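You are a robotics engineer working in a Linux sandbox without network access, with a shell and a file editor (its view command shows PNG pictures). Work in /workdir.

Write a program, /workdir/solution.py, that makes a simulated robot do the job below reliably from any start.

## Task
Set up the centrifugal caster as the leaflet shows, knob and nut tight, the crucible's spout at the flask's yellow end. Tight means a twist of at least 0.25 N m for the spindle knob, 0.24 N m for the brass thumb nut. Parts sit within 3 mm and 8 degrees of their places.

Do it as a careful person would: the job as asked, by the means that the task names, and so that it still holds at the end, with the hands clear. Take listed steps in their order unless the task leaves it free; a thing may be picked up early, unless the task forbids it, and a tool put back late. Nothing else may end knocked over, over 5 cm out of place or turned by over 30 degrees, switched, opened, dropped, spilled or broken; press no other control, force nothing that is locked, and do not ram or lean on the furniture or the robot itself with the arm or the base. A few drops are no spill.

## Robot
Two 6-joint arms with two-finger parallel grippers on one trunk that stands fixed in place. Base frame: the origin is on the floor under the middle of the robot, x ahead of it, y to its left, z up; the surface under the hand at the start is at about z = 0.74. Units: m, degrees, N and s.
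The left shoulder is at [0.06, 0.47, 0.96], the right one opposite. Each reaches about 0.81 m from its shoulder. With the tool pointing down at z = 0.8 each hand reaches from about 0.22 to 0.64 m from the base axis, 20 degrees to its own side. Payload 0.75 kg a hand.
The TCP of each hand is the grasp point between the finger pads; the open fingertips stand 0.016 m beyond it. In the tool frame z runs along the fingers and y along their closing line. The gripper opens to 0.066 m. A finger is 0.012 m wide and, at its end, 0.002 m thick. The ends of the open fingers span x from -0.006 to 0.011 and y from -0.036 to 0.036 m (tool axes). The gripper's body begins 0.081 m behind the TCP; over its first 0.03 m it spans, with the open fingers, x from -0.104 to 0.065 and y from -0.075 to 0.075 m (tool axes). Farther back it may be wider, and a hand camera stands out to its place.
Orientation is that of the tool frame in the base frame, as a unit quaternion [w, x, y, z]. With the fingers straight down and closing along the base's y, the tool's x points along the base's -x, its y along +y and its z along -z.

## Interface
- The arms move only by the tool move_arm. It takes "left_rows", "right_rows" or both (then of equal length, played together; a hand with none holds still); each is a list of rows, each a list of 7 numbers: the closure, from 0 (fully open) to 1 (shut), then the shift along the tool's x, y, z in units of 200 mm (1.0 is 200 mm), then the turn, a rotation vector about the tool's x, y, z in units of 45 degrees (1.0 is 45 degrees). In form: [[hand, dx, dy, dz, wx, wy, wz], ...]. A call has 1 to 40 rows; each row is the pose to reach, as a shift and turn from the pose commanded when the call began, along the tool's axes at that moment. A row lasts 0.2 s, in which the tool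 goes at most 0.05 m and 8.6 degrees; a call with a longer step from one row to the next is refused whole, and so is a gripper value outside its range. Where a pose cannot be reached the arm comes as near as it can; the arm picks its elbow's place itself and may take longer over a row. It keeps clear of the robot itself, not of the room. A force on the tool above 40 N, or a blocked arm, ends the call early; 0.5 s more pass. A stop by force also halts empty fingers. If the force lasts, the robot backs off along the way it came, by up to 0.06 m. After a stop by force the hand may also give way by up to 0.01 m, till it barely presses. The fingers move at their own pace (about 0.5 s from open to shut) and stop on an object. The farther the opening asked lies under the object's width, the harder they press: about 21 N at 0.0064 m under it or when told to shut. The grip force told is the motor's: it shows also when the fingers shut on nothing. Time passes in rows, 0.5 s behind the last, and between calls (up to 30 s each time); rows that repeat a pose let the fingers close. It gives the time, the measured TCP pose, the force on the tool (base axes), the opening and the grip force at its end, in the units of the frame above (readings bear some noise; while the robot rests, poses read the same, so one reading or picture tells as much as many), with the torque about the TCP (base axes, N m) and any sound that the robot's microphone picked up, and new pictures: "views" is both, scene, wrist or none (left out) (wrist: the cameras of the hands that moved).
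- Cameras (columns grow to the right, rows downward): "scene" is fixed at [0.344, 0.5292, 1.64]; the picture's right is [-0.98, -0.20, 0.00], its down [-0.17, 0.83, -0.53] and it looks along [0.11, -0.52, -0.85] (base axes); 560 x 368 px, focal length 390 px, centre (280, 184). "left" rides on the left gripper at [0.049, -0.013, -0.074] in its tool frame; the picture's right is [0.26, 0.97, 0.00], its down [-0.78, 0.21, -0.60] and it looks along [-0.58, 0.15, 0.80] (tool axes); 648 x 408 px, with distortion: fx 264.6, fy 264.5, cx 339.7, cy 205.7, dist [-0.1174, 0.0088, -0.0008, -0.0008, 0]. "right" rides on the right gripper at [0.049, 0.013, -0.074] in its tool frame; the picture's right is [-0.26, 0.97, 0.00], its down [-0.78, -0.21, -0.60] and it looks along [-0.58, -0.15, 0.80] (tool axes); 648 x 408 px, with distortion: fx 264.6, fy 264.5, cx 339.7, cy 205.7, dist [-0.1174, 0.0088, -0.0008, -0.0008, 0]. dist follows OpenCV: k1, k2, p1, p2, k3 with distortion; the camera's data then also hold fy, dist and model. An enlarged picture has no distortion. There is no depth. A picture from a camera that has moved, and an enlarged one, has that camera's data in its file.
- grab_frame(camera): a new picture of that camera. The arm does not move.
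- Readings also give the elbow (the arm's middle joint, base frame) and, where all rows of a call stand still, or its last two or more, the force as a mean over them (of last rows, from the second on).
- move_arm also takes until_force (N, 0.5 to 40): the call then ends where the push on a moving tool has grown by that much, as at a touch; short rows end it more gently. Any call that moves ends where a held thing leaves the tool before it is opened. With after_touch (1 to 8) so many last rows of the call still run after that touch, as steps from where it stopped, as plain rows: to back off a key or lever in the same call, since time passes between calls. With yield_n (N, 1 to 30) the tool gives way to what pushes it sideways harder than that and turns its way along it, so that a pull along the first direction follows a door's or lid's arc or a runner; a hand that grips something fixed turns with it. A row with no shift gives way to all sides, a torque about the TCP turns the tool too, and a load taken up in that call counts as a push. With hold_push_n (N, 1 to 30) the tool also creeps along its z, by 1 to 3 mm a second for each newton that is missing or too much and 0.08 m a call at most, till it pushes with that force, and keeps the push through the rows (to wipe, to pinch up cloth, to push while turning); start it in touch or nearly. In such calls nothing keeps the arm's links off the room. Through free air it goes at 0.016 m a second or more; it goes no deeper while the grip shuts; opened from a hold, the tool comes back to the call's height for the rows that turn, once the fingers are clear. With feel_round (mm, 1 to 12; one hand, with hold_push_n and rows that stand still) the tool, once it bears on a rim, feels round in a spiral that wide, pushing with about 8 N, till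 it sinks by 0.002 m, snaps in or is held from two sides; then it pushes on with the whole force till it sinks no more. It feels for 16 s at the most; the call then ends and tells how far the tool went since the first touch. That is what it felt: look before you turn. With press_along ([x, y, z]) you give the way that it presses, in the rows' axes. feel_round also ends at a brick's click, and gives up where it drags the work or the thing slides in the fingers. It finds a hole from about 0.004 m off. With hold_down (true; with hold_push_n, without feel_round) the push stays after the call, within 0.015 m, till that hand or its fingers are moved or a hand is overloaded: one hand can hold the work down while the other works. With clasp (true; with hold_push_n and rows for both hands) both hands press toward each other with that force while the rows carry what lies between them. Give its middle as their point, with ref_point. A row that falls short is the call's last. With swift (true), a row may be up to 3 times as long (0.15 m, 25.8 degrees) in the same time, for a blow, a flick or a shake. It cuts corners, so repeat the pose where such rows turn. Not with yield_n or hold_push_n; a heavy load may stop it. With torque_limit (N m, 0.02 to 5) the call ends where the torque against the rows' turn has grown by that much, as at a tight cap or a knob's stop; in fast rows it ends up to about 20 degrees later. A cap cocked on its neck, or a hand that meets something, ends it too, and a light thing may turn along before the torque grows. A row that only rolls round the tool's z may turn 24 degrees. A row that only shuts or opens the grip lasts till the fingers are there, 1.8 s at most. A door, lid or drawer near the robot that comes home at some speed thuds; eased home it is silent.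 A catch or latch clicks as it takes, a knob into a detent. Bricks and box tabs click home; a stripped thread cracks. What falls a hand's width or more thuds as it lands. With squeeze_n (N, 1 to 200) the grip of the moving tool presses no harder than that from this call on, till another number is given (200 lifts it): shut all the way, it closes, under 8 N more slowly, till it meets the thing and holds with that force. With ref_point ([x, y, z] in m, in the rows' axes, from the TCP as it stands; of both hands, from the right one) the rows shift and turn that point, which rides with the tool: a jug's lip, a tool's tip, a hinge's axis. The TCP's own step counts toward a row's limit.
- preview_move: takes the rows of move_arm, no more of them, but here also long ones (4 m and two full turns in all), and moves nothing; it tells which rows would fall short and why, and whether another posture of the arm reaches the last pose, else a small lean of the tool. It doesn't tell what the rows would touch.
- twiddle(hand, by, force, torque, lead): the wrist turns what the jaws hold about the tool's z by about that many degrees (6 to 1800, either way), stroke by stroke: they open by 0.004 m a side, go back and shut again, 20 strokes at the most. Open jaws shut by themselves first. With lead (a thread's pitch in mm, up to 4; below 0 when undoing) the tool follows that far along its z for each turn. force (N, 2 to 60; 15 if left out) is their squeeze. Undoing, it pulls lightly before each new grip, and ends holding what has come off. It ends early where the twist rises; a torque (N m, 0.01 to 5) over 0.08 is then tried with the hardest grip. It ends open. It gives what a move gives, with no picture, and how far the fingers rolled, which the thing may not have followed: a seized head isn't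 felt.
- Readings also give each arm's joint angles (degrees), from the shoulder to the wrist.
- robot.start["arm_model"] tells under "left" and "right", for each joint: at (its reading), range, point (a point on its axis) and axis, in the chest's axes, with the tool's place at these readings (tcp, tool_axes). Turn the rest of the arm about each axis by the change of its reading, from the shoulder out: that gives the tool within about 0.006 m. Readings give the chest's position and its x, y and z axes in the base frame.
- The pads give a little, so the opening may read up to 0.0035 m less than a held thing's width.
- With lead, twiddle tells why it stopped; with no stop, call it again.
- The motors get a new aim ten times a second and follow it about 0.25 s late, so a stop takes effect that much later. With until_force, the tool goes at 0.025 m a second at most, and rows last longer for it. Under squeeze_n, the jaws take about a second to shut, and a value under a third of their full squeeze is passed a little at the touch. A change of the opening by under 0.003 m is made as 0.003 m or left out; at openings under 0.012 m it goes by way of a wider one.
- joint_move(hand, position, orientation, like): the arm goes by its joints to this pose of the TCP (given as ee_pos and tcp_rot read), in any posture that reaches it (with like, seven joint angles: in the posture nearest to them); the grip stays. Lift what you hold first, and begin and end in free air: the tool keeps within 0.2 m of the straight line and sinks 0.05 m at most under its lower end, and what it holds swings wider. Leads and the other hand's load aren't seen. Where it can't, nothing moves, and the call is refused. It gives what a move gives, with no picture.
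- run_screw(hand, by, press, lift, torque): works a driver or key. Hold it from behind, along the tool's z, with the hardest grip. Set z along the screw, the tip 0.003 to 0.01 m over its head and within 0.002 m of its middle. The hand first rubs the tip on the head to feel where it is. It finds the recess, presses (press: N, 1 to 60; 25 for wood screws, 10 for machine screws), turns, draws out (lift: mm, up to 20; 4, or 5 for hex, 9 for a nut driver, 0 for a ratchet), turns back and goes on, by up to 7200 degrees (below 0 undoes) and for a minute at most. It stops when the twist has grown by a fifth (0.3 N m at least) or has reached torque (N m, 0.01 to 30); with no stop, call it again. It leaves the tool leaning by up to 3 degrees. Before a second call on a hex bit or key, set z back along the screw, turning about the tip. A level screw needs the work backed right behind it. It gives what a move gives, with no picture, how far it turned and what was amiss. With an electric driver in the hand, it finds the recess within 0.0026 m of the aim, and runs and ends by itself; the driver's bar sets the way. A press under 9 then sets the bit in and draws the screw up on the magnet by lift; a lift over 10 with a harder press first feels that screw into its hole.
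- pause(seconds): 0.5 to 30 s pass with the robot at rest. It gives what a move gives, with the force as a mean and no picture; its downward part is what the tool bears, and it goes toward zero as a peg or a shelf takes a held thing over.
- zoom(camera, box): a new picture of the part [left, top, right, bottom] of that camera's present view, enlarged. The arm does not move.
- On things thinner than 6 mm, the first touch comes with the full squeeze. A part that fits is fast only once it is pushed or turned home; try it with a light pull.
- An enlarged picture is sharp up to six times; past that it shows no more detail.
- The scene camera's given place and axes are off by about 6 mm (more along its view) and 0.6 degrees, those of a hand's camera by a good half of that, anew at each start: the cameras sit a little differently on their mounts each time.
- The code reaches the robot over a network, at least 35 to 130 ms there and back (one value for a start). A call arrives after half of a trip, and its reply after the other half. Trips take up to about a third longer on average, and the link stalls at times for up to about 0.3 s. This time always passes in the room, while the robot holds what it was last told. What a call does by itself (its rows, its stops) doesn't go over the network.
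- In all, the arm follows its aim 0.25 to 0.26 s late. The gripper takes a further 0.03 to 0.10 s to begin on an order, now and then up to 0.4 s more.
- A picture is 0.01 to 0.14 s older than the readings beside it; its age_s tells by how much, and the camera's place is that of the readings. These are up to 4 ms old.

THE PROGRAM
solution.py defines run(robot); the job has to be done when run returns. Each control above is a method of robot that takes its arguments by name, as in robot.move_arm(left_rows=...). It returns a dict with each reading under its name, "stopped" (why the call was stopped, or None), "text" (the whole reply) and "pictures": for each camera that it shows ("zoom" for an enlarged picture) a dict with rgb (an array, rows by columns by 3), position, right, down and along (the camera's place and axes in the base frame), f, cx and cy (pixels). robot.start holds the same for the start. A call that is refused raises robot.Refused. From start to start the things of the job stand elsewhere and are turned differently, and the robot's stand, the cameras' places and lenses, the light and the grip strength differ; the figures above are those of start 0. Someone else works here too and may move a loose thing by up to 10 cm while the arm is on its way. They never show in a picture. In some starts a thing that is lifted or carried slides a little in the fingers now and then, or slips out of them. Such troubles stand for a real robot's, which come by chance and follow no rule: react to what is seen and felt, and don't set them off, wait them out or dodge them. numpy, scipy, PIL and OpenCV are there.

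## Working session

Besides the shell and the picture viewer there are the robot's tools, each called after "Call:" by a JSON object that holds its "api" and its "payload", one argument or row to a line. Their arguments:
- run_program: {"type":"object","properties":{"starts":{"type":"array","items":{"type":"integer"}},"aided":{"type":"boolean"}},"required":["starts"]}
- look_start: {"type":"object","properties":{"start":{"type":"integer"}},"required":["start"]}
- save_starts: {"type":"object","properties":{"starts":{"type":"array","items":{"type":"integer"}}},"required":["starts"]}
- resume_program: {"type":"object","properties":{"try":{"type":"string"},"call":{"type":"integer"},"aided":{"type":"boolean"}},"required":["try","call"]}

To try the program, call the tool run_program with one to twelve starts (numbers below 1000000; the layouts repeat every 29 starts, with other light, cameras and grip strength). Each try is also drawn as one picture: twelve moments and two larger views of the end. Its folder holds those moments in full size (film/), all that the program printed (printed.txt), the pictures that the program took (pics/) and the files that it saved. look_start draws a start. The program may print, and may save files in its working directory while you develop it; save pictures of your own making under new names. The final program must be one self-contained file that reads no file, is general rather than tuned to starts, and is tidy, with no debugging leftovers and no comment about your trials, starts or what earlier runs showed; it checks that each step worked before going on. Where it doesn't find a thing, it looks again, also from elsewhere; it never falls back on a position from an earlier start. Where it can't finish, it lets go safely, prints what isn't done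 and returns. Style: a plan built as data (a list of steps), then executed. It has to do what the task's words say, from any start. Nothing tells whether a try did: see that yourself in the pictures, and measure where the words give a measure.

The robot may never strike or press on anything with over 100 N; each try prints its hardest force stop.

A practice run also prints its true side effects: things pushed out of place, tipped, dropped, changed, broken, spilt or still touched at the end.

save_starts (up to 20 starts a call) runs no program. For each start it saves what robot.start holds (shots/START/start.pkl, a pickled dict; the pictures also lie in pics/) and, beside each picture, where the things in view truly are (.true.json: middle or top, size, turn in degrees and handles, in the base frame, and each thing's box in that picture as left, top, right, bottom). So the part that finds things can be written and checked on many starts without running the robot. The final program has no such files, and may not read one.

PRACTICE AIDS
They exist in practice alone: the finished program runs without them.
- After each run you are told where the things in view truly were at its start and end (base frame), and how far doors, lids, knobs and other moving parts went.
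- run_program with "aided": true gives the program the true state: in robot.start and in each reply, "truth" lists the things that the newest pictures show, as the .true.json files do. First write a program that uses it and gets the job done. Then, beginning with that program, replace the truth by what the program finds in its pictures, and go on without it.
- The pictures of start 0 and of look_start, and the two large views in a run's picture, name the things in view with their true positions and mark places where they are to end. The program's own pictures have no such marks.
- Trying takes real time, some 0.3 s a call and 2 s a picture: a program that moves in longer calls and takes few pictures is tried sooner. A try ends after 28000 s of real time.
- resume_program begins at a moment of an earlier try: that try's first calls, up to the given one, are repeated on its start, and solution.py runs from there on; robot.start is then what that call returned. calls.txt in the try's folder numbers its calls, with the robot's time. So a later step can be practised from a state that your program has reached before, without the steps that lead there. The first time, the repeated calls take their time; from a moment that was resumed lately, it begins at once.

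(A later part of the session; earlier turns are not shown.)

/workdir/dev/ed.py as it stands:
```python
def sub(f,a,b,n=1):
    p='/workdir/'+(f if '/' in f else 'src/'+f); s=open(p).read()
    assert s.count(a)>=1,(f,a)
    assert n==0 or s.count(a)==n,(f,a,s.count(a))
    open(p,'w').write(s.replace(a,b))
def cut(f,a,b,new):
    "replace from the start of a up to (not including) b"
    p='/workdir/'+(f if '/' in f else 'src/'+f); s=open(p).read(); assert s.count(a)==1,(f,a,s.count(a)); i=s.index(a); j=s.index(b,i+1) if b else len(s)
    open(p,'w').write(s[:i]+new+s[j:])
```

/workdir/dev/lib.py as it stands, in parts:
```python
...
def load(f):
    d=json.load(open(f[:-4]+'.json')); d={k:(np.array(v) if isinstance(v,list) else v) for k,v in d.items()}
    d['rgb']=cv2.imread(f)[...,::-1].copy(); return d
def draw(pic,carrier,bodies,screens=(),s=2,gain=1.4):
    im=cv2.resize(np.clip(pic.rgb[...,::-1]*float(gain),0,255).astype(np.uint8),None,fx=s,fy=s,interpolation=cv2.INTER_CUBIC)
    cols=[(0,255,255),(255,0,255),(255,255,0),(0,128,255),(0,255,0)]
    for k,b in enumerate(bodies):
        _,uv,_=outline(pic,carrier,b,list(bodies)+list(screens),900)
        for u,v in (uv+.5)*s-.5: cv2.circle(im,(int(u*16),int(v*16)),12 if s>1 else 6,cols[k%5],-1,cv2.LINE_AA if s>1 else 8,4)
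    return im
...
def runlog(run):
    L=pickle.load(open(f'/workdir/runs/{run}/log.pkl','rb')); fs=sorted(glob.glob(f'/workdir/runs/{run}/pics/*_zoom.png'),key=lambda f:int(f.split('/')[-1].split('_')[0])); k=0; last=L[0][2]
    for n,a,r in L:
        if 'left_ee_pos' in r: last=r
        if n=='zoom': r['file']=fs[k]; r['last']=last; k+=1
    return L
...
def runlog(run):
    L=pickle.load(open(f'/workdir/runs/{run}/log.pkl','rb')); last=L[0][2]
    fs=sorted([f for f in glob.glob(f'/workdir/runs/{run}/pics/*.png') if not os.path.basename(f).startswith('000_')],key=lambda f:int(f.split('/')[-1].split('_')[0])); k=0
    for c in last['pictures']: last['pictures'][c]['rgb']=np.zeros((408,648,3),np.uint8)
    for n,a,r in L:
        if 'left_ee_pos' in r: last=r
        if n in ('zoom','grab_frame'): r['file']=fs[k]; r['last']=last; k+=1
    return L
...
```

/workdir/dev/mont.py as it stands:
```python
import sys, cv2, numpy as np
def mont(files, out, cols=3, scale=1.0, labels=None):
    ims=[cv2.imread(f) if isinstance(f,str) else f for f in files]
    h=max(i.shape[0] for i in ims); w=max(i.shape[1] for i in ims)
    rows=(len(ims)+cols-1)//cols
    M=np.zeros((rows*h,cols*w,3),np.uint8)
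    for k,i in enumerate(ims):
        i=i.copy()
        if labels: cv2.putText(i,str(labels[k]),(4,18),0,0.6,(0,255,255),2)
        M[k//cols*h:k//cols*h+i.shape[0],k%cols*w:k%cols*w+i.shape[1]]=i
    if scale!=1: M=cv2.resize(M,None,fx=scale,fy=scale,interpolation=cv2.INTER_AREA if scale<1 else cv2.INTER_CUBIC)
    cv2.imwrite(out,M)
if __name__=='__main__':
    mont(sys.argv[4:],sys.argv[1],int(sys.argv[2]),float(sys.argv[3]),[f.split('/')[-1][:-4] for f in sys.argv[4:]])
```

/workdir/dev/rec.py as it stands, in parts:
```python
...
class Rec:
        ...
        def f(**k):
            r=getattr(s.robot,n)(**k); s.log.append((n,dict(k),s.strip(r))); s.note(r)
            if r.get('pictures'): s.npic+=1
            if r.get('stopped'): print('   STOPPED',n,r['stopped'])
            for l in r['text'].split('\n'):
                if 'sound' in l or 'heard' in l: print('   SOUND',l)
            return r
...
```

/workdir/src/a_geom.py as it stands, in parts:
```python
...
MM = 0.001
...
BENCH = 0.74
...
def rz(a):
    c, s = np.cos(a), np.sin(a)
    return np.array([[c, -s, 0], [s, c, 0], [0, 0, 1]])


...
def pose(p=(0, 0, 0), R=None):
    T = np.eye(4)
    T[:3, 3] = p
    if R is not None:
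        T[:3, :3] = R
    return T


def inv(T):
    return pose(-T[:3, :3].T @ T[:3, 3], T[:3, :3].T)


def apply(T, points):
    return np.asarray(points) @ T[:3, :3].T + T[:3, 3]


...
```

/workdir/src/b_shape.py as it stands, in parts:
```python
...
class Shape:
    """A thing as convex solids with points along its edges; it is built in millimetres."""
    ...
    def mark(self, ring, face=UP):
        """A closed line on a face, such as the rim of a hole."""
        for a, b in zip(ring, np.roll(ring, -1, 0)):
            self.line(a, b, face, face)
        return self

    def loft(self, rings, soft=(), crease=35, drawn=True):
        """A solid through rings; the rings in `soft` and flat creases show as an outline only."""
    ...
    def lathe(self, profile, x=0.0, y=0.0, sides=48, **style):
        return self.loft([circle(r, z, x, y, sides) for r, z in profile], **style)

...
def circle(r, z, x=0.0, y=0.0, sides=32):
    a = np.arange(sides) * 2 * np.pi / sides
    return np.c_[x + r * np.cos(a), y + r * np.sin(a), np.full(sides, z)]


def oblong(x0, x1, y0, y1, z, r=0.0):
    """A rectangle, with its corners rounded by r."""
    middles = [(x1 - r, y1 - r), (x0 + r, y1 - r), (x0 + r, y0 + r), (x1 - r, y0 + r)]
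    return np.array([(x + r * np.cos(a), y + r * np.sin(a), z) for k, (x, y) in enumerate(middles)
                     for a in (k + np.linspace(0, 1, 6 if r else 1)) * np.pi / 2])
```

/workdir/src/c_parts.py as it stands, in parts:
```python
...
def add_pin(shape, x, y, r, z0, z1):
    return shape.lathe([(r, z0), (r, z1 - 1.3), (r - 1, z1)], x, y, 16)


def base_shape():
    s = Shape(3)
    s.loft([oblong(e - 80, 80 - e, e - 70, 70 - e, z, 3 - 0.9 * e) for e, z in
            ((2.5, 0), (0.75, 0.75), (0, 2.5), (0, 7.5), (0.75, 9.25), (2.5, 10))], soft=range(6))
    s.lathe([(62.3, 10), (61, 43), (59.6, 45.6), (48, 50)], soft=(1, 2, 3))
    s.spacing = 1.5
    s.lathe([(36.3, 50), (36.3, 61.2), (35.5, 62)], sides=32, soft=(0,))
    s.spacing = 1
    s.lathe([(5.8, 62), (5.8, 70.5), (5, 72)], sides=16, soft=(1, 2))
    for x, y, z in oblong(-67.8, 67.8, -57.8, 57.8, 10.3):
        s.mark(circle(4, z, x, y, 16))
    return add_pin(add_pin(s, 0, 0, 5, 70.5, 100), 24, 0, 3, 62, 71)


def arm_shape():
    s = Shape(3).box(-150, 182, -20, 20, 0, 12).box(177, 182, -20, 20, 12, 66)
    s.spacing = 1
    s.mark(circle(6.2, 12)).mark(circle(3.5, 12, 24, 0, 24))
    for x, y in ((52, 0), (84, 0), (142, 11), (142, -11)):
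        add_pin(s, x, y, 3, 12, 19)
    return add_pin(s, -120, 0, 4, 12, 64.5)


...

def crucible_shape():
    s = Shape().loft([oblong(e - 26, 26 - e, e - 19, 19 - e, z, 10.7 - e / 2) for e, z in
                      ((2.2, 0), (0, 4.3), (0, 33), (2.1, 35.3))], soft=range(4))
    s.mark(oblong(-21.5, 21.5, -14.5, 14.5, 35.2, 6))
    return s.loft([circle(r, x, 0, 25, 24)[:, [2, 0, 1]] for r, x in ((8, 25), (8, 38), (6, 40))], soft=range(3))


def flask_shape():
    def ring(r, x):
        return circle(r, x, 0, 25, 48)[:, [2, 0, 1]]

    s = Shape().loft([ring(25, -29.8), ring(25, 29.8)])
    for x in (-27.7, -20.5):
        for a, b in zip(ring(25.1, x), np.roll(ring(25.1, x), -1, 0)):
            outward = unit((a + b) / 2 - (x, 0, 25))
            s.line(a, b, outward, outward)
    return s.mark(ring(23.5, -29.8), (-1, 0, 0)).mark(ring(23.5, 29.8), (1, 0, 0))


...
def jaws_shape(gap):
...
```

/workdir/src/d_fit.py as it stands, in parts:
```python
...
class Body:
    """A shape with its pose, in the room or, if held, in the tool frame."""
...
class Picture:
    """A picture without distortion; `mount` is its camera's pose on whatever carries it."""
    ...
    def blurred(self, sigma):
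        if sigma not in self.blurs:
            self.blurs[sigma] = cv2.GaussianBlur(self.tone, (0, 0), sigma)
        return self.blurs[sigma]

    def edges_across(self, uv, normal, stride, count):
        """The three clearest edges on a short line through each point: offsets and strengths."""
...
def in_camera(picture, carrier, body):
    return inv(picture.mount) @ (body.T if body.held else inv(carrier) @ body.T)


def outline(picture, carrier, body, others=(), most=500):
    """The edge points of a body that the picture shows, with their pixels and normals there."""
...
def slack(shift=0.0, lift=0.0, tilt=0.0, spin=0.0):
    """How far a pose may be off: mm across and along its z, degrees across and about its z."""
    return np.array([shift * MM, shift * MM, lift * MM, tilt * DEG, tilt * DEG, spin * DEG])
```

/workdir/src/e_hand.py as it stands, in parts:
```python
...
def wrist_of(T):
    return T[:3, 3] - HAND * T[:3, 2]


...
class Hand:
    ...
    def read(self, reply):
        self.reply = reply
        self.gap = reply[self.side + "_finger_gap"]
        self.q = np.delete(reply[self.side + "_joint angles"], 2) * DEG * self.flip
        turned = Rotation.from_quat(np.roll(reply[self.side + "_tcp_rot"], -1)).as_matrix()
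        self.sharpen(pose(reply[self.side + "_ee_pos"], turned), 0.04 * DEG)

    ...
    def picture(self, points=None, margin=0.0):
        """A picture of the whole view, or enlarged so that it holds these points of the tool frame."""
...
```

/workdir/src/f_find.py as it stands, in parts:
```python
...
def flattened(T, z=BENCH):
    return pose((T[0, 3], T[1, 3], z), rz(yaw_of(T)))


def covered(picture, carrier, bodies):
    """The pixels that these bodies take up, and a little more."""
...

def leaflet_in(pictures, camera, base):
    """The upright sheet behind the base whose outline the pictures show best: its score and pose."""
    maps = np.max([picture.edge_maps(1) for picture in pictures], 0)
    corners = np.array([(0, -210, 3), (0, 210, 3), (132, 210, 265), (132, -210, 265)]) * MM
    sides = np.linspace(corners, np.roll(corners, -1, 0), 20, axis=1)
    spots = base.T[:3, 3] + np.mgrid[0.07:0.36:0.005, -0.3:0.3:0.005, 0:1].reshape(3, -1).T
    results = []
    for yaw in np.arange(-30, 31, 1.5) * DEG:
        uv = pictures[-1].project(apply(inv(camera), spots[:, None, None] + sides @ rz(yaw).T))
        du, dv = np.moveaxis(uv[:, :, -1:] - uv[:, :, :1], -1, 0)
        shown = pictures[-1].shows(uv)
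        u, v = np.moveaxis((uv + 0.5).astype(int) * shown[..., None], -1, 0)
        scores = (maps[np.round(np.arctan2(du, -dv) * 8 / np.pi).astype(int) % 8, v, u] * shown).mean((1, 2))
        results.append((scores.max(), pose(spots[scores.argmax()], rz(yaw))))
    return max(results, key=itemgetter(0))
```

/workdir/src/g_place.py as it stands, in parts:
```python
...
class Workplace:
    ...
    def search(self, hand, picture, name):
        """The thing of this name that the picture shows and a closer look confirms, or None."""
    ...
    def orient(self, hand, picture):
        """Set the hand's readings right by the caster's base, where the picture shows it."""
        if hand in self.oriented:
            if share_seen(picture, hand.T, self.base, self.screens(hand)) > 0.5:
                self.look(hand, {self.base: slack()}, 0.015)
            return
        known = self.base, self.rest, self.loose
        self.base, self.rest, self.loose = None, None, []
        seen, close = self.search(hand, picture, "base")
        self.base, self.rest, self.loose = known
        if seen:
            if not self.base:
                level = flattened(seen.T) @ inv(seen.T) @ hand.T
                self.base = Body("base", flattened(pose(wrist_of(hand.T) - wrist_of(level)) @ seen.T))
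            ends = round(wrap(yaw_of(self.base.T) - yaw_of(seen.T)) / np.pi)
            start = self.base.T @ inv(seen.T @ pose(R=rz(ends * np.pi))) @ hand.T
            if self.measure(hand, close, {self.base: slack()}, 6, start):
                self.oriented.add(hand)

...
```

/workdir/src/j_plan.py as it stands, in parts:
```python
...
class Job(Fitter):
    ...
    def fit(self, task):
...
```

Call:
{"api": "resume_program", "payload": {
  "try": "019_start2",
  "call": 71
}}

```text
start 2: the program ran to its end; ended at 187 s after 62 calls; force stops 0; side effects: caster arm is still touched; picture: runs/020_start2/film.png
truly, at the start (base frame, m): caster arm middle [0.284, -0.031, 0.773], turned -94.0 degrees; spindle collar middle [0.316, 0.186, 0.745], turned 69.0 degrees; large counterweight middle [0.529, 0.252, 0.746], turned 173.0 degrees; large counterweight middle [0.636, 0.137, 0.746], turned 3.0 degrees; small counterweight middle [0.522, 0.16, 0.746], turned 54.0 degrees; crucible carriage middle [0.435, -0.234, 0.748], turned 167.0 degrees; crucible middle [0.465, -0.322, 0.758], turned 72.0 degrees; flask cradle middle [0.393, -0.113, 0.752], turned 89.0 degrees; plaster flask middle [0.605, -0.212, 0.771], turned -115.0 degrees; spindle knob middle [0.339, 0.29, 0.75], turned -39.0 degrees; brass thumb nut middle [0.394, 0.182, 0.747], turned 41.0 degrees; pink wax ring middle [0.35, -0.465, 0.765], turned 0.0 degrees; pink wax ring middle [0.4, -0.465, 0.765], turned 0.0 degrees
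truly, at the end (base frame, m): caster arm middle [0.355, 0.19, 0.888], turned -112.0 degrees; spindle collar middle [0.316, 0.186, 0.745], turned 69.0 degrees; large counterweight middle [0.529, 0.252, 0.746], turned 173.0 degrees; large counterweight middle [0.636, 0.137, 0.746], turned 3.0 degrees; small counterweight middle [0.366, -0.002, 0.746], turned 29.0 degrees; crucible carriage middle [0.435, -0.234, 0.748], turned 167.0 degrees; crucible middle [0.465, -0.322, 0.758], turned 72.0 degrees; flask cradle middle [0.393, -0.113, 0.752], turned 89.0 degrees; plaster flask middle [0.605, -0.212, 0.771], turned -115.0 degrees; spindle knob middle [0.339, 0.29, 0.75], turned -39.0 degrees; brass thumb nut middle [0.394, 0.182, 0.747], turned 41.0 degrees
R 0.52 q (66.5 23.7 105.2 -0.9 13.3 -5.0) wrist 0.404 z 0.862
 [2.8 0.0 4.4] [3.4 0.4 4.8] [3.5 1.3 4.8] [3.6 2.2 4.8]
R 0.56 q (66.7 29.5 94.7 -1.1 18.2 -4.6) wrist 0.443 z 0.863
 [2.8 0.0 3.6] [3.7 0.1 4.9] [3.6 1.2 5.1] [3.7 2.1 5.0]
R 0.6 q (66.7 36.6 82.1 -1.0 23.9 -4.6) wrist 0.485 z 0.861
 [3.4 0.0 4.6] [4.0 0.4 5.0] [3.8 1.6 4.0]
R 0.63 q (66.8 42.0 71.8 -2.0 28.9 -3.5) wrist 0.514 z 0.862
 [3.4 -0.0 4.4] [4.2 0.2 5.5] [5.0 0.4 5.2] [5.9 0.5 5.6] [6.9 0.5 7.5] BLOCKED
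R 0.66 q (66.8 48.2 60.1 -1.5 34.2 -4.1) wrist 0.543 z 0.863
 [3.2 0.0 5.5] [4.2 0.0 6.0] [5.1 0.1 5.5] [6.1 0.1 7.7] [7.1 0.2 5.9] BLOCKED
R 0.685 q (66.8 55.0 45.7 -2.3 41.5 -3.2) wrist 0.569 z 0.870
 [3.3 0.0 4.7] [4.3 0.0 4.6] [5.2 0.1 4.3] [6.2 0.1 4.2] [7.1 0.2 5.9] BLOCKED
R 0.705 q (66.9 62.6 31.5 -2.1 48.3 -3.3) wrist 0.587 z 0.866
 [2.9 -0.0 4.6] [3.8 0.1 3.1] [4.8 0.1 4.2] [5.8 0.1 3.1] [6.7 0.2 7.6] BLOCKED
```

View /workdir/dev/a.png

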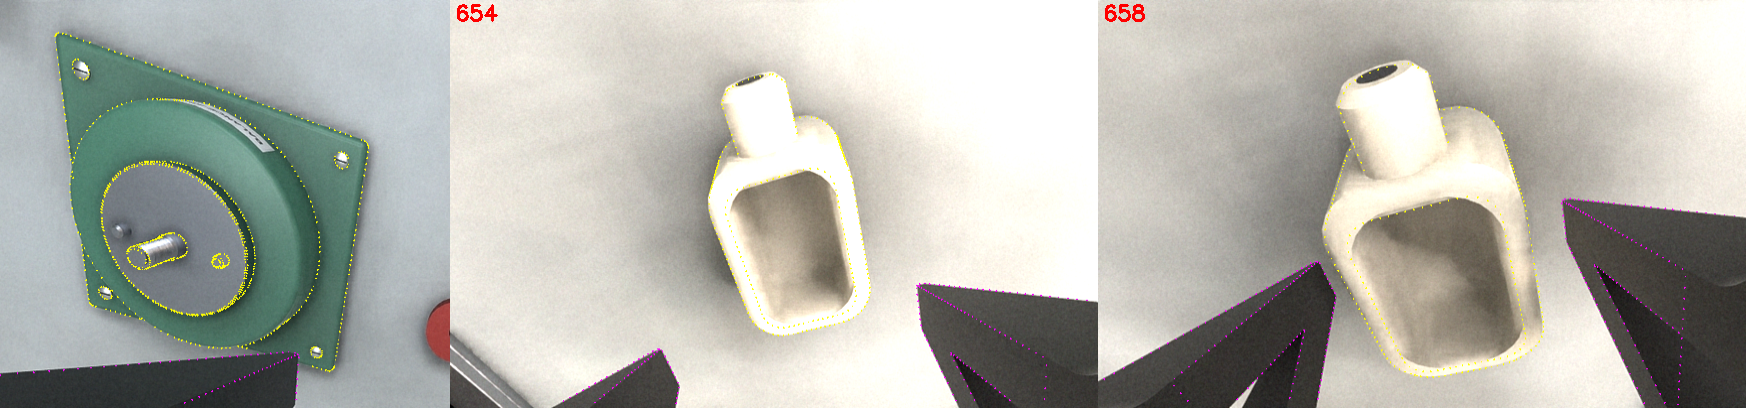

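```bash
cd /workdir && grep -E "TAKE|INSPECT|follow 14 |DONE|SOUND" runs/019_start5/log.txt | sed -n '/DONE fit arm/,/TAKE crucible/p' | cut -c1-175; sed -n '/DONE fit nut/,/DONE tighten nut/p' runs/019_start5/log.txt | grep -E "grip 0" | awk '{printf "%s ",$(NF)}'; echo; python3 - <<'EOF'
import sys; sys.path.insert(0,'/workdir/dev')
from lib import *
L=runlog('019_start5')
import re
t=open('/workdir/runs/019_start5/log.txt').read()
for nm,tn in (('knob','spindle knob'),('nut','brass thumb nut')):
  a=int(re.search(f'DONE fit {nm}: call (\\d+)',t)[1]); b=int(re.search(f'DONE tighten {nm}: call (\\d+)',t)[1]); s=''
  for c in range(a,b):
    n,k,r=L[c]
    if n=='zoom':
        tt=[x for x in r['truth'] if x['name']==tn]; f=[x for x in r['fits'][-1][2] if x[0]==nm]
        if tt and f: s+=f"| {tt[0]['foot_top_z'][0]*1e3:.0f} {f[0][1][2,3]*1e3:.1f} y{tt[0]['yaw']:.0f} "
    elif 'left_rows' in k and k['left_rows'][0][0]==1 and len(k['left_rows'])>1: s+=f"{r['left_ft_torque'][2]} "
  print(nm,s)
EOF
```

```text
== DONE fit arm: call 115 t=176.4
TAKE collar r cost 0.3 w32 lean 20 cant 0 slant 0 at (308.9 27.3 740.0) to (457.6 1.8 814.0)
  INSPECT collar miss (0.6 0.1 1.3)(0.3 -0.3 0.0) sup 0.83 true [[0.456, 0.005, 0.819] y168.0 t0 z[0.814, 0.824]]
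== DONE fit collar: call 144 t=210.2
TAKE knob l cost 0.6 w41 lean 20 cant 0 slant 0 at (473.9 288.6 740.0) to (457.6 1.8 833.0)
  165 l follow 14 to (457.4 2.1 852.8) miss (1.5 -2.4 8.0)(-0.8 -0.8 0.2) F(3.7 -5.2 7.6) M[0.22, 0.16, 0.0] gap 40.3/32.4
  166 l follow 14 to (457.4 2.1 852.8) miss (-0.2 -0.0 4.2)(-0.2 -0.2 0.1) F(-7.0 8.3 2.1) M[-0.18, 0.01, 0.03] gap 40.3/32.5
  INSPECT knob miss (-0.5 -0.6 1.4)(0.3 -0.0 1.9) sup 0.96 true [[0.455, 0.005, 0.843] y92.0 t0 z[0.833, 0.853]]
== DONE fit knob: call 171 t=252.6
== DONE tighten knob: call 288 t=508.6
TAKE large weight l cost 0.1 w52 lean 4 cant 0 slant 0 at (372.2 174.4 740.0) to (458.0 122.7 815.8)
  INSPECT large weight miss (0.5 -0.7 0.1)(-0.0 0.1 0.0) sup 0.91 true [[0.575, 0.109, 0.746] y-151.0 t0 z[0.74, 0.752]] [[0.455, 0.125, 0.82] y-133.0 t0 z[0.814, 0.826]]
== DONE fit large weight: call 319 t=548.2
TAKE large weight l cost 0.5 w52 lean 20 cant 0 slant 0 at (580.3 104.9 740.0) to (458.6 123.1 827.4)
  INSPECT large weight miss (0.5 0.1 0.1)(0.2 0.2 -0.0) sup 0.76 true [[0.455, 0.125, 0.832] y-154.0 t0 z[0.826, 0.838]] [[0.455, 0.125, 0.82] y-133.0 t0 z[0.814, 0.826]]
== DONE fit large weight: call 347 t=581.5
TAKE small weight l cost 0.1 w40 lean -0 cant 0 slant 0 at (340.2 255.2 740.0) to (458.6 123.3 839.0)
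  INSPECT small weight miss (0.4 -0.8 0.3)(0.1 0.4 -0.0) sup 0.83 true [[0.455, 0.124, 0.844] y15.0 t0 z[0.838, 0.85]]
== DONE fit small weight: call 373 t=611.9
TAKE nut l cost 0.3 w30 lean -0 cant 0 slant 0 at (257.9 284.4 740.0) to (458.4 123.0 860.3)
  385 l follow 14 to (461.5 119.8 917.9) miss (-0.1 0.4 1.6)(-0.2 -0.2 0.1) F(1.9 -1.5 -0.7) M[0.12, 0.07, 0.0] gap 29.2/33.3
  INSPECT nut miss (0.3 -0.3 -1.2)(0.4 0.3 -0.2) sup 1.00 true [[0.455, 0.125, 0.864] y30.0 t0 z[0.857, 0.871]]
== DONE fit nut: call 396 t=638.5
== DONE tighten nut: call 574 t=944.0
TAKE cradle r cost 1.0 w40 lean 24 cant 0 slant 0 at (581.2 -92.2 740.0) to (320.0 -25.0 740.0)
TAKE cradle r cost 0.3 w56 lean 8 cant -0 slant 0 at (320.0 -24.4 740.0) to (456.5 -138.7 815.5)
  INSPECT cradle miss (-0.5 -0.5 -0.2)(-0.0 0.4 -0.0) sup 0.95 true [[0.457, -0.137, 0.826] y-90.0 t0 z[0.814, 0.839]]
== DONE fit cradle: call 626 t=1018.3
TAKE carriage r cost 0.7 w50 lean 8 cant 0 slant 0 at (310.0 -295.7 740.0) to (457.1 -66.4 815.0)
  INSPECT carriage miss (-0.5 -0.3 0.2)(0.4 -0.0 0.0) sup 0.72 true [[0.456, -0.063, 0.822] y90.0 t0 z[0.814, 0.83]]
== DONE fit carriage: call 651 t=1049.5
TAKE crucible r cost 0.5 w38 lean 8 cant 0 slant 0 at (348.5 -184.1 740.0) to (456.9 -66.6 823.3)
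29.9/32.6 29.9/32.8 29.9/33.0 29.9/33.0 29.8/33.1 29.8/33.2 29.8/32.9 29.8/33.5 29.6/32.7 29.6/33.0 29.2/32.6 29.2/32.9 29.2/33.2 29.2/33.1 29.2/33.7 29.2/33.0 29.2/33.4 29.2/33.0 29.2/33.0 29.2/33.0 
knob | 833 834.4 y92 | 833 834.4 y92 | 833 834.4 y92 | 833 834.4 y92 | 833 834.2 y92 0.1 | 833 834.2 y-30 0.07 | 832 833.6 y-151 0.16 | 832 833.2 y88 0.12 | 831 832.7 y-33 0.1 | 831 832.1 y-153 0.07 | 830 831.6 y86 0.08 | 830 831.1 y-36 0.11 | 829 830.6 y-157 0.12 | 829 830.0 y82 0.11 | 828 829.6 y-39 0.07 | 828 829.0 y-159 0.05 | 827 828.5 y80 0.08 | 827 828.0 y-40 0.1 | 826 827.5 y-160 0.08 | 826 826.9 y79 0.06 | 825 826.4 y-41 -0.03 | 825 825.9 y-161 0.07 | 824 825.5 y79 1.04 | 824 825.2 y0 0.65 | 824 825.2 y0 1.01 
nut | 857 859.1 y30 | 857 859.1 y30 | 857 859.1 y30 | 857 859.1 y30 | 857 859.2 y30 0.06 | 857 858.9 y-87 0.08 | 857 858.5 y154 0.05 | 856 858.0 y35 0.07 | 856 857.6 y-84 0.07 | 855 857.2 y157 0.08 | 855 856.8 y37 0.1 | 855 856.4 y-82 0.04 | 854 856.0 y159 0.08 | 854 855.7 y41 0.08 | 853 855.3 y-77 0.12 | 853 854.9 y164 0.04 | 853 854.4 y44 0.06 | 852 854.0 y-75 0.08 | 852 853.6 y165 0.06 | 851 853.2 y46 0.06 | 851 852.7 y-74 0.07 | 850 852.3 y166 0.02 0.05 0.03 0.04 0.09 0.06 0.03 0.04 0.07 0.09 0.07 0.04 0.09 0.1 0.09 0.1 0.13 0.07 0.09 0.06 0.05 0.07 0.09 0.07 | 850 851.9 y46 0.01 0.08 0.08 0.08 0.14 0.19 0.21 0.23 0.29 0.35 0.48 0.5 0.58 0.47 0.34 0.22 0.16 0.32 0.55 0.46 0.38 0.29 0.19 0.27 | 850 851.7 y-15 0.4 0.39 0.34 0.28 0.13 0.21 0.48 0.39 0.37 0.34 0.2 0.12 0.38 0.52 0.4 0.27 0.24 0.11 0.39 0.58 0.42 0.35 0.24 0.11 
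```

```bash
cd /workdir && cat > dev/cal.py <<'EOF'
from lib import *
from scipy.optimize import least_squares
def views(runs,name,held=None,every=1):
    out=[]
    for run in runs:
        for c,(n,a,r) in enumerate(runlog(run)):
            for T,mount,bs,gap in r.get('fits',[])[-1:]:
                b=[x for x in bs if x[0]==name and (held is None or x[2]==held)]
                if b: out.append(NS(run=run,c=c,file=r['file'],T=T,mount=mount,B=b[0][1],held=b[0][2],gap=gap,others=[x for x in bs if x is not b[0]]))
    return out[::every]
def calibrate(V,build,p0,prior=2.0,rounds=4,tie=None):
    p=np.array(p0,float)
    for v in V: v.pic=Picture(load(v.file),v.mount); v.scr=[Body('jaws',np.eye(4),True,jaws_shape(round(v.gap/MM,1)))]+[Body(*x) for x in v.others]
    for rnd in range(rounds):
        S=build(p); D=np.array([(build(p+1e-4*e).edges[:,:3]-S.edges[:,:3])/1e-4 for e in np.eye(len(p))])
        from scipy.spatial import cKDTree
        tree=cKDTree(S.edges[:,:3]); A=np.eye(len(p))/prior**2; g=(p0-p)/prior**2; sups=[]
        for v in V:
            b=Body('x',v.B,v.held,S); fit([v.pic],v.T,slack(),{b:slack(3,3,0.5,2)},v.scr,8); v.B=b.T; sups.append(b.support); v.body=b
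            pts,uv,nm=outline(v.pic,v.T,b,v.scr,900); w=max(1.0,5/1.6**rnd); stride=1+(w>2.5)
            off,st=v.pic.edges_across(uv,nm,stride,6); sh=st*np.exp(-.5*(off/w)**2); sh*=st/(sh.sum(1,keepdims=True)+.15)/(1.5*w)**2
            C=in_camera(v.pic,v.T,b); X=apply(C,pts); own=(np.c_[nm,-(nm*X[:,:2]).sum(1)/X[:,2]]*v.pic.f/X[:,2:])@C[:3,:3]
            J=np.c_[own,np.cross(pts,own),np.einsum('pnk,nk->np',D[:,tree.query(pts)[1]],own)]
            M=J.T@(J*sh.sum(1)[:,None]); y=J.T@(sh*off).sum(1); M[:6,:6]+=np.diag(1/slack(3,3,.5,2)**2)
            K=M[6:,:6]@np.linalg.inv(M[:6,:6]); A+=M[6:,6:]-K@M[:6,6:]; g+=y[6:]-K@y[:6]
        p=p+np.linalg.solve(A,g); print(rnd,'sup %.2f min %.2f'%(np.mean(sups),min(sups)),p.round(2),flush=True)
    return p
def sheet(V,k=3,gain=1.0):
    ims=[cv2.resize(draw(v.pic,v.T,[v.body],v.scr,s=1,gain=gain),(648,408)) for v in V]
    while len(ims)%k: ims.append(ims[0]*0)
    cv2.imwrite('/workdir/dev/a.png',np.vstack([np.hstack(ims[i:i+k]) for i in range(0,len(ims),k)]))
EOF
cat > dev/t22.py <<'EOF'
from cal import *
def build(p):
    e0,z1,z2,e3,z3,r,ix,iy,iz,ir,sr,sx,tr,sz,hr=p
    s = Shape().loft([oblong(e - 26, 26 - e, e - 19, 19 - e, z, r - e / 2) for e, z in ((e0, 0), (0, z1), (0, z2), (e3, z3))], soft=range(4))
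    s.mark(oblong(-ix, ix, -iy, iy, iz, ir)).mark(circle(hr,40,0,sz,16)[:, [2, 0, 1]],(1,0,0))
    return s.loft([circle(r, x, 0, sz, 24)[:, [2, 0, 1]] for r, x in ((sr, 25), (sr, sx), (tr, 40))], soft=range(3))
V=views(['019_start5'],'crucible')[:6]; print(len(V))
calibrate(V,build,[2.2,4.3,33,2.1,35.3,10.7,20,13,34,6,8,38,6,25,4],rounds=7)
sheet(V[:3:2],2,0.75)
EOF
python3 dev/t22.py
```

```text
6
0 sup 0.92 min 0.82 [ 2.2   4.21 32.59  2.33 35.27 10.89 20.   13.   34.    6.    7.96 38.16  5.73 24.97  3.41]
1 sup 0.93 min 0.83 [ 2.2   4.19 32.38  2.33 35.44 10.86 20.   13.   34.    6.    7.99 38.03  5.78 24.7   3.4 ]Traceback (most recent call last):
  File "/workdir/dev/t22.py", line 8, in <module>
    calibrate(V,build,[2.2,4.3,33,2.1,35.3,10.7,20,13,34,6,8,38,6,25,4],rounds=7)
    ~~~~~~~~~^^^^^^^^^^^^^^^^^^^^^^^^^^^^^^^^^^^^^^^^^^^^^^^^^^^^^^^^^^^^^^^^^^^^
  File "/workdir/dev/cal.py", line 15, in calibrate
    S=build(p); D=np.array([(build(p+1e-4*e).edges[:,:3]-S.edges[:,:3])/1e-4 for e in np.eye(len(p))])
                             ~~~~~~~~~~~~~~~~~~~~~~~~~~~^~~~~~~~~~~~~~
ValueError: operands could not be broadcast together with shapes (1422,3) (1424,3) 
```

View /workdir/dev/a.png

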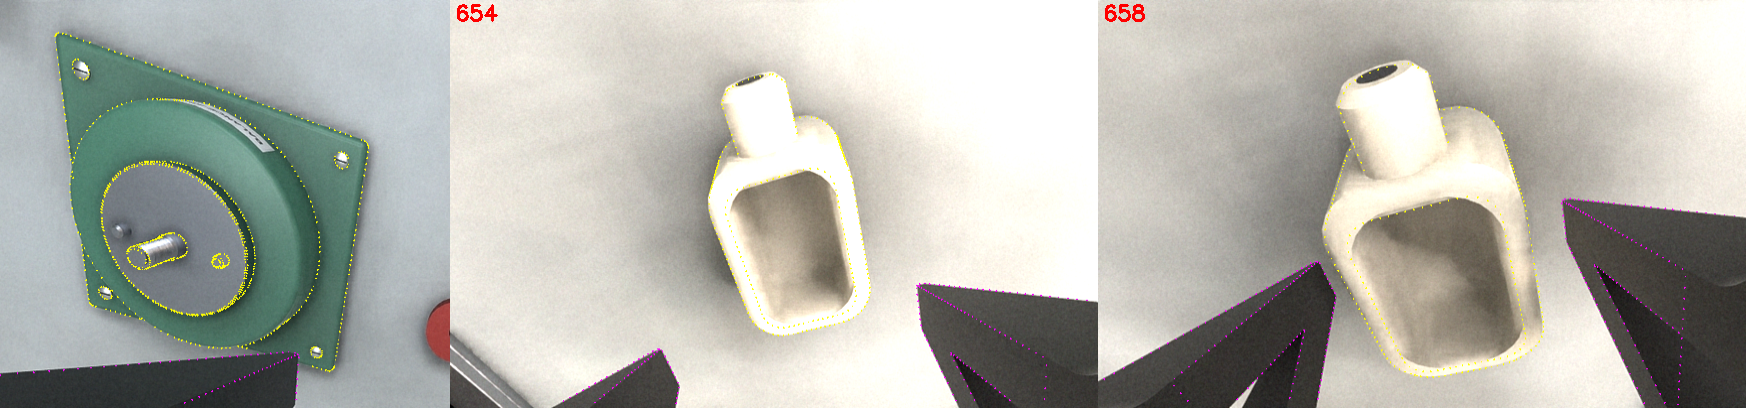

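```bash
cd /workdir && python3 - <<'EOF'
import sys; sys.path.insert(0,'/workdir/dev')
from ed import *
sub('dev/cal.py','(build(p+1e-4*e).edges[:,:3]-S.edges[:,:3])/1e-4','(build(p+1e-7*e).edges[:,:3]-S.edges[:,:3])/1e-7')
sub('dev/t22.py','    s.mark(oblong(-ix','    s.solids=[]; s.loft([oblong(e - 26, 26 - e, e - 19, 19 - e, z, r - e / 2) for e, z in ((e0, 0), (0, z1), (0, min(z2,iz)))],drawn=False)\n    s.mark(oblong(-ix')
sub('dev/t22.py','20,13,34,6','19.5,12.5,33,6')
EOF
python3 dev/t22.py | tail -2; cp dev/a.png dev/b.png
cat > dev/t23.py <<'EOF'
from cal import *
def build(p):
    X,Y,H,r0,r1,z1,r2,z2,r3,z3,hr,hz,hc,sr,sz,sx,sy,szz,srr,pr=p
    s = Shape(3)
    s.loft([oblong(e - X, X - e, e - Y, Y - e, z, 3 - 0.9 * e) for e, z in ((2.5, 0), (0.75, 0.75), (0, 2.5), (0, H-2.5), (0.75, H-.75), (2.5, H))], soft=range(6))
    s.lathe([(r0, H), (r1, z1), (r2, z2), (r3, z3)], soft=(1, 2, 3))
    s.spacing = 1.5
    s.lathe([(hr, 50), (hr, hz), (hc, 62)], sides=32, soft=(0,))
    s.spacing = 1
    s.lathe([(sr, 62), (sr, sz), (5, sz+1.5)], sides=16, soft=(1, 2))
    for x, y, z in oblong(-sx, sx, -sy, sy, szz):
        s.mark(circle(srr, z, x, y, 16))
    return add_pin(add_pin(s, 0, 0, pr, 70.5, 100), 24, 0, 3, 62, 71)
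V=views(['019_start5','019_start2','016_start4','016_start18','016_start12'],'base'); V=[v for v in V if v.c<112 and v.c>12]; print(len(V))
calibrate(V,build,[80,70,10,62.3,61,43,59.6,45.6,48,50,36.3,61.2,35.5,5.8,70.5,67.8,57.8,10.3,4,5],rounds=6)
print([round((v.B[2,3]-BENCH)*1e3,1) for v in V])
sheet([v for v in V if v.run=='019_start5' and v.c in (91,109)],2,1.2)
cv2.imwrite('/workdir/dev/a.png',np.vstack([cv2.imread('/workdir/dev/b.png'),cv2.imread('/workdir/dev/a.png')]))
EOF
python3 dev/t23.py; cat dev/o2.txt
```

```text
5 sup 0.84 min 0.77 [ 2.2   3.99 32.56  1.75 34.55 11.1  20.69 12.93 34.7   6.05  8.01 37.89  5.85 24.77  3.57]
6 sup 0.84 min 0.77 [ 2.2   4.   32.58  1.81 34.59 11.12 20.7  12.93 34.69  6.05  8.01 37.89  5.84 24.74  3.57]
37
0 sup 0.81 min 0.61 [80.22 70.12  9.84 62.07 60.95 44.59 60.86 44.43 48.   50.   36.01 61.53 36.16  4.98 70.12 67.65 57.88  9.86  2.7   4.26]
1 sup 0.81 min 0.60 [80.71 70.25  9.76 62.07 60.55 45.27 60.59 45.88 48.   50.   35.81 61.35 36.15  4.85 69.6  67.58 57.97  9.83  2.5   4.22]
2 sup 0.79 min 0.57 [80.46 70.09  9.94 62.09 60.94 42.32 60.64 44.88 48.   50.   35.9  61.6  36.12  5.06 69.64 67.52 58.1   9.48  2.49  4.45]
3 sup 0.83 min 0.61 [80.13 69.98 10.1  62.12 60.81 42.68 60.28 44.93 48.   50.   35.92 61.74 36.05  5.24 69.54 67.8  57.8  10.3   4.    4.57]
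4 sup 0.83 min 0.63 [79.98 69.97 10.07 62.12 60.77 42.47 60.04 45.04 48.   50.   35.92 61.77 36.01  5.34 69.02 67.59 57.5  10.96  3.82  4.62]
5 sup 0.84 min 0.61 [79.93 69.95 10.06 62.12 60.77 42.34 59.97 45.03 48.   50.   35.92 61.75 35.99  5.43 68.19 67.48 57.4  11.23  3.81  4.62]
[np.float64(0.1), np.float64(-0.2), np.float64(0.9), np.float64(1.4), np.float64(-0.6), np.float64(0.6), np.float64(-0.1), np.float64(-0.3), np.float64(-0.2), np.float64(0.0), np.float64(-0.1), np.float64(-0.1), np.float64(-0.7), np.float64(-0.2), np.float64(0.4), np.float64(-0.3), np.float64(0.4), np.float64(0.6), np.float64(-0.3), np.float64(-0.4), np.float64(1.4), np.float64(0.5), np.float64(-2.0), np.float64(-0.7), np.float64(0.6), np.float64(-0.2), np.float64(-0.3), np.float64(-0.3), np.float64(0.0), np.float64(-0.2), np.float64(-0.0), np.float64(1.2), np.float64(0.2), np.float64(-0.3), np.float64(-0.3), np.float64(-0.4), np.float64(0.0)]
1 [ 0.505 -0.095] <collar l0.0 w32 l12 to [ 0.32 -0.  ]> <large weight l0.5 w52 l28 to [0.54 0.12]> <carriage r1.4 w50 l4 to [ 0.42 -0.33]> | <knob l0.1 w41 l4 to [ 0.3 -0. ]> <cradle r1.6 w40 l32 to [ 0.38 -0.2 ]> 14s
3 [0.555 0.005] <large weight l1.0 w52 l28 to [0.42 0.02]> <carriage r0.6 w50 l12 to [ 0.58 -0.28]> | arm r4.5 w40 l40 c-4; [l l40 82] <flask r3.3 w50 l-12 to [ 0.4  -0.08]> 11s
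5 [0.455 0.005] | <cradle r1.1 w40 l24 to [ 0.32 -0.08]> 11s
7 [0.505 0.105] | <flask r3.9 w50 l28 to [ 0.52 -0.2 ]> 12s
9 [0.555 0.005] <large weight l-0.1 w52 l8 to [0.56 0.22]> <small weight l1.0 w40 l32 to [0.6 0.3]> <carriage r3.1 w4 l40 to [ 0.46 -0.13]> | arm r4.4 w40 l40 c-4; [l l40 82] <flask r3.1 w50 l-0 to [ 0.61 -0.29]> 9s
11 [0.555 0.005] | <arm l4.6 w40 l-4 to [0.3 0.2]> [l l40 82] 6s
13 [0.505 0.055] <carriage r1.8 w50 l12 to [ 0.4  -0.15]> | <cradle r1.4 w40 l28 to [ 0.36 -0.05]> 10s
15 [ 0.505 -0.045] <large weight l0.1 w52 l8 to [0.46 0.17]> <small weight l0.7 w40 l24 to [0.54 0.25]> | 10s
17 [0.555 0.055] <large weight l-0.0 w52 l8 to [0.56 0.3 ]> <cradle r1.6 w40 l16 to [ 0.48 -0.15]> | <arm l1.6 w40 l8 to [0.3  0.07]> **collar no pick** carriage r4.1 w4 l32; <flask r3.4 w50 l8 to [ 0.55 -0.25]> 11s
19 [0.605 0.005] <small weight l0.9 w40 l28 to [0.48 0.02]> <carriage r1.6 w50 l4 to [ 0.38 -0.23]> | arm r9.5 w44 l48 c-4; [l l48 52] carriage r3.7 w4 l36; <flask r3.4 w50 l-8 c8 to [ 0.53 -0.22]> flask r3.6 w50 l28 c-8; 7s
21 [ 0.505 -0.095] <small weight l0.3 w40 l16 to [0.5  0.12]> <carriage r0.4 w50 l-0 to [ 0.38 -0.28]> | <knob l0.0 w41 l8 to [0.3  0.07]> 9s
23 [ 0.555 -0.045] <carriage r0.9 w50 l20 to [0.32 0.1 ]> <cradle r0.0 w56 l8 to [ 0.58 -0.33]> | knob l3.6 w41 l48; 7s
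25 [0.505 0.055] <large weight l0.3 w52 l8 to [0.4  0.22]> <carriage r1.2 w50 l8 to [ 0.44 -0.2 ]> <cradle r0.5 w56 l20 to [ 0.52 -0.23]> | <flask r3.6 w50 l20 to [ 0.52 -0.25]> 19s
27 [0.555 0.055] <large weight l0.2 w52 l12 to [0.56 0.37]> <carriage r2.0 w50 l28 to [ 0.56 -0.23]> | arm l3.6 w40 l36 c4; carriage r3.7 w4 l36; <flask r3.8 w50 l24 to [ 0.54 -0.25]> 11s
```

View /workdir/dev/a.png

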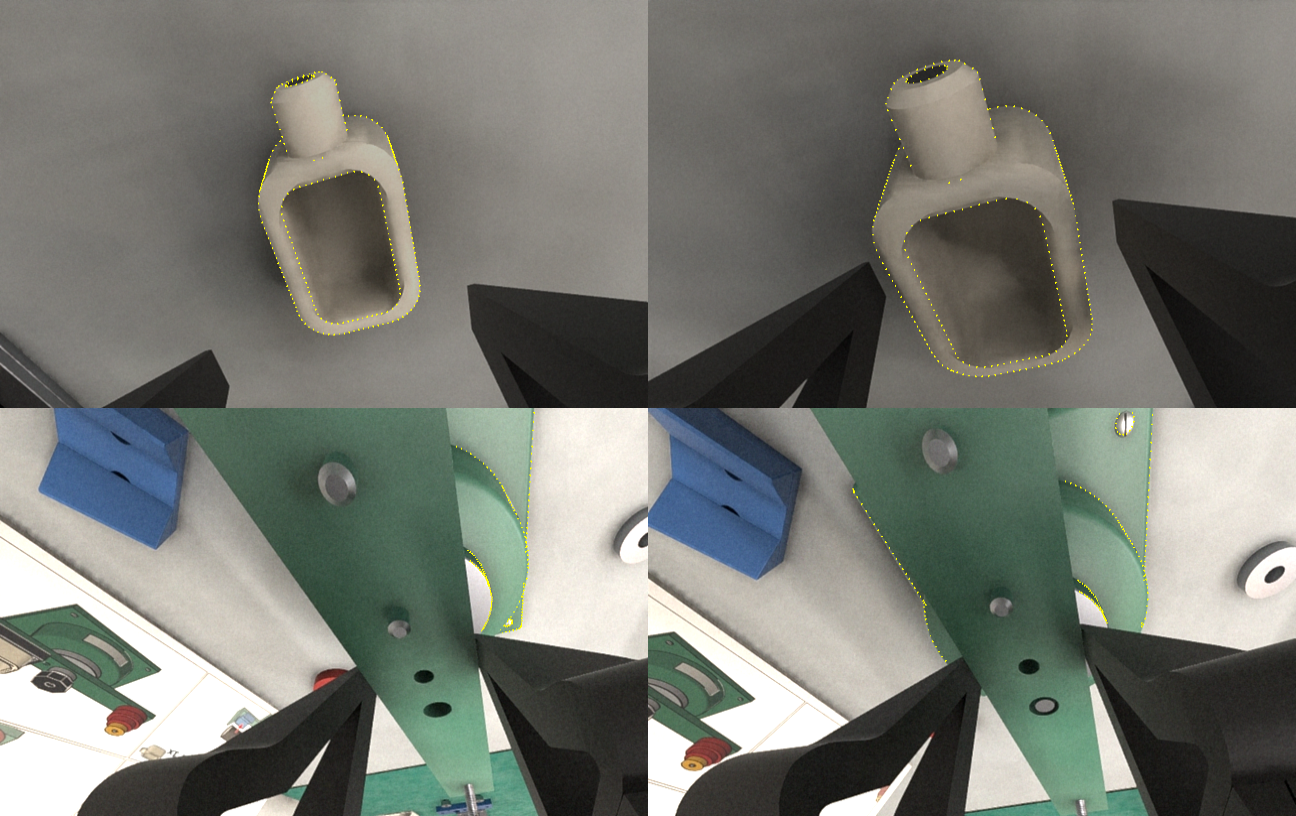

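```bash
cd /workdir && git add src dev/*.py >/dev/null 2>&1; git -c user.name=a -c user.email=a@b commit -qm wip; python3 - <<'EOF'
import sys; sys.path.insert(0,'/workdir/dev')
from ed import *
cut('c_parts.py','    s.lathe([(62.3, 10)','def arm_shape','''    s.lathe([(62.1, 10), (60.8, 42.4), (60, 45), (48, 50)], soft=(1, 2, 3))
    s.spacing = 1.5
    s.lathe([(36, 50), (36, 62)], sides=32, soft=(0,))
    s.spacing = 1
    s.lathe([(5.5, 62), (5.5, 69), (5, 70.5)], sides=16, soft=(1, 2))
    for x, y, z in oblong(-67.5, 67.5, -57.5, 57.5, 11.2):
        s.mark(circle(3.8, z, x, y, 16))
    return add_pin(add_pin(s, 0, 0, 4.7, 69, 100), 24, 0, 3, 62, 71)


''')
cut('c_parts.py','def crucible_shape','def flask_shape','''def crucible_shape():
    s = Shape().loft([oblong(e - 26, 26 - e, e - 19, 19 - e, z, 11.1 - e / 2) for e, z in
                      ((2.2, 0), (0, 4), (0, 32.6), (1.8, 34.6))], soft=range(4))
    s.mark(oblong(-20.7, 20.7, -13, 13, 34.7, 6)).mark(circle(3.6, 40, 0, 24.8, 16)[:, [2, 0, 1]], (1, 0, 0))
    return s.loft([circle(r, x, 0, 24.8, 24)[:, [2, 0, 1]] for r, x in ((8, 25), (8, 38), (5.9, 40))], soft=range(3))


''')
sub('f_find.py','def leaflet_in','''def pin_contrast(picture, carrier, T):
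    """How uneven the picture is where a base at T would have its drive pin."""
    pin, spindle = (covered(picture, carrier, [Body("pin", T, shape=add_pin(Shape(), *sizes))])
                    for sizes in ((24, 0, 3, 62, 71), (0, 0, 8, 62, 103)))
    tones = picture.blurred(1.0).mean(2)[pin & ~spindle]
    return tones.std() if len(tones) > 0.5 * pin.sum() else np.nan


def leaflet_in''')
cut('g_place.py','        if seen:\n            if not self.base:','            ends = round','''        if seen and not self.base:
            ends = [seen.T, seen.T @ pose(R=rz(np.pi))]
            hub = hand.picture(apply(inv(hand.T) @ seen.T, circle(36, 66) * MM))
            contrasts = np.array([pin_contrast(hub, hand.T, T) for T in ends])
            if contrasts.max() > 1.7 * contrasts.min():
                seen.T = ends[contrasts.argmax()]
                level = flattened(seen.T) @ inv(seen.T) @ hand.T
                self.base = Body("base", flattened(pose(wrist_of(hand.T) - wrist_of(level)) @ seen.T))
        if seen and self.base:
''')
EOF
python3 - <<'EOF'
import sys; sys.path.insert(0,'/workdir/dev')
from cal import *
V=views(['019_start5','019_start2','016_start4','016_start18','016_start12','014_start4','014_start5','015_start10','013_start6'],'base')
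for v in V:
    if v.T[2,3]>0.98:
        pic=Picture(load(v.file),v.mount); b=Body('base',v.B); fit([pic],v.T,slack(),{b:slack(3,3,1,1)},(),6)
        print(v.run[4:],v.c,[round(float(pin_contrast(pic,v.T,T)),3) for T in (b.T,b.T@pose(R=rz(np.pi)))],end='; ')
EOF
```

```text
start5 6 [0.183, 0.184]; start5 22 [nan, 0.019]; start5 33 [0.217, nan]; start5 39 [0.195, 0.014]; start5 47 [0.201, nan]; start5 53 [0.165, 0.004]; start2 10 [0.007, 0.141]; start2 24 [0.007, 0.163]; start2 34 [0.019, 0.227]; start2 47 [0.046, 0.205]; start4 6 [0.263, 0.004]; start4 22 [nan, 0.021]; start4 32 [0.219, nan]; start4 38 [0.164, 0.015]; start4 46 [0.199, 0.012]; start18 6 [0.031, 0.004]; start18 15 [0.01, 0.004]; start18 20 [nan, 0.019]; start18 25 [0.267, 0.009]; start12 6 [0.167, 0.005]; start12 18 [0.193, 0.004]; start12 23 [0.122, 0.01]; start12 33 [0.188, 0.007]; start4 6 [0.271, 0.005]; start4 22 [nan, 0.022]; start4 32 [0.211, nan]; start4 38 [0.172, 0.017]; start4 46 [0.196, 0.013]; start5 6 [0.228, 0.219]; start5 22 [nan, 0.019]; start5 33 [0.22, nan]; start5 39 [0.192, 0.015]; start5 47 [0.2, 0.015]; start5 53 [0.159, 0.004]; start5 56 [nan, 0.007]; start5 66 [0.164, 0.007]; bash: git: command not found
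```

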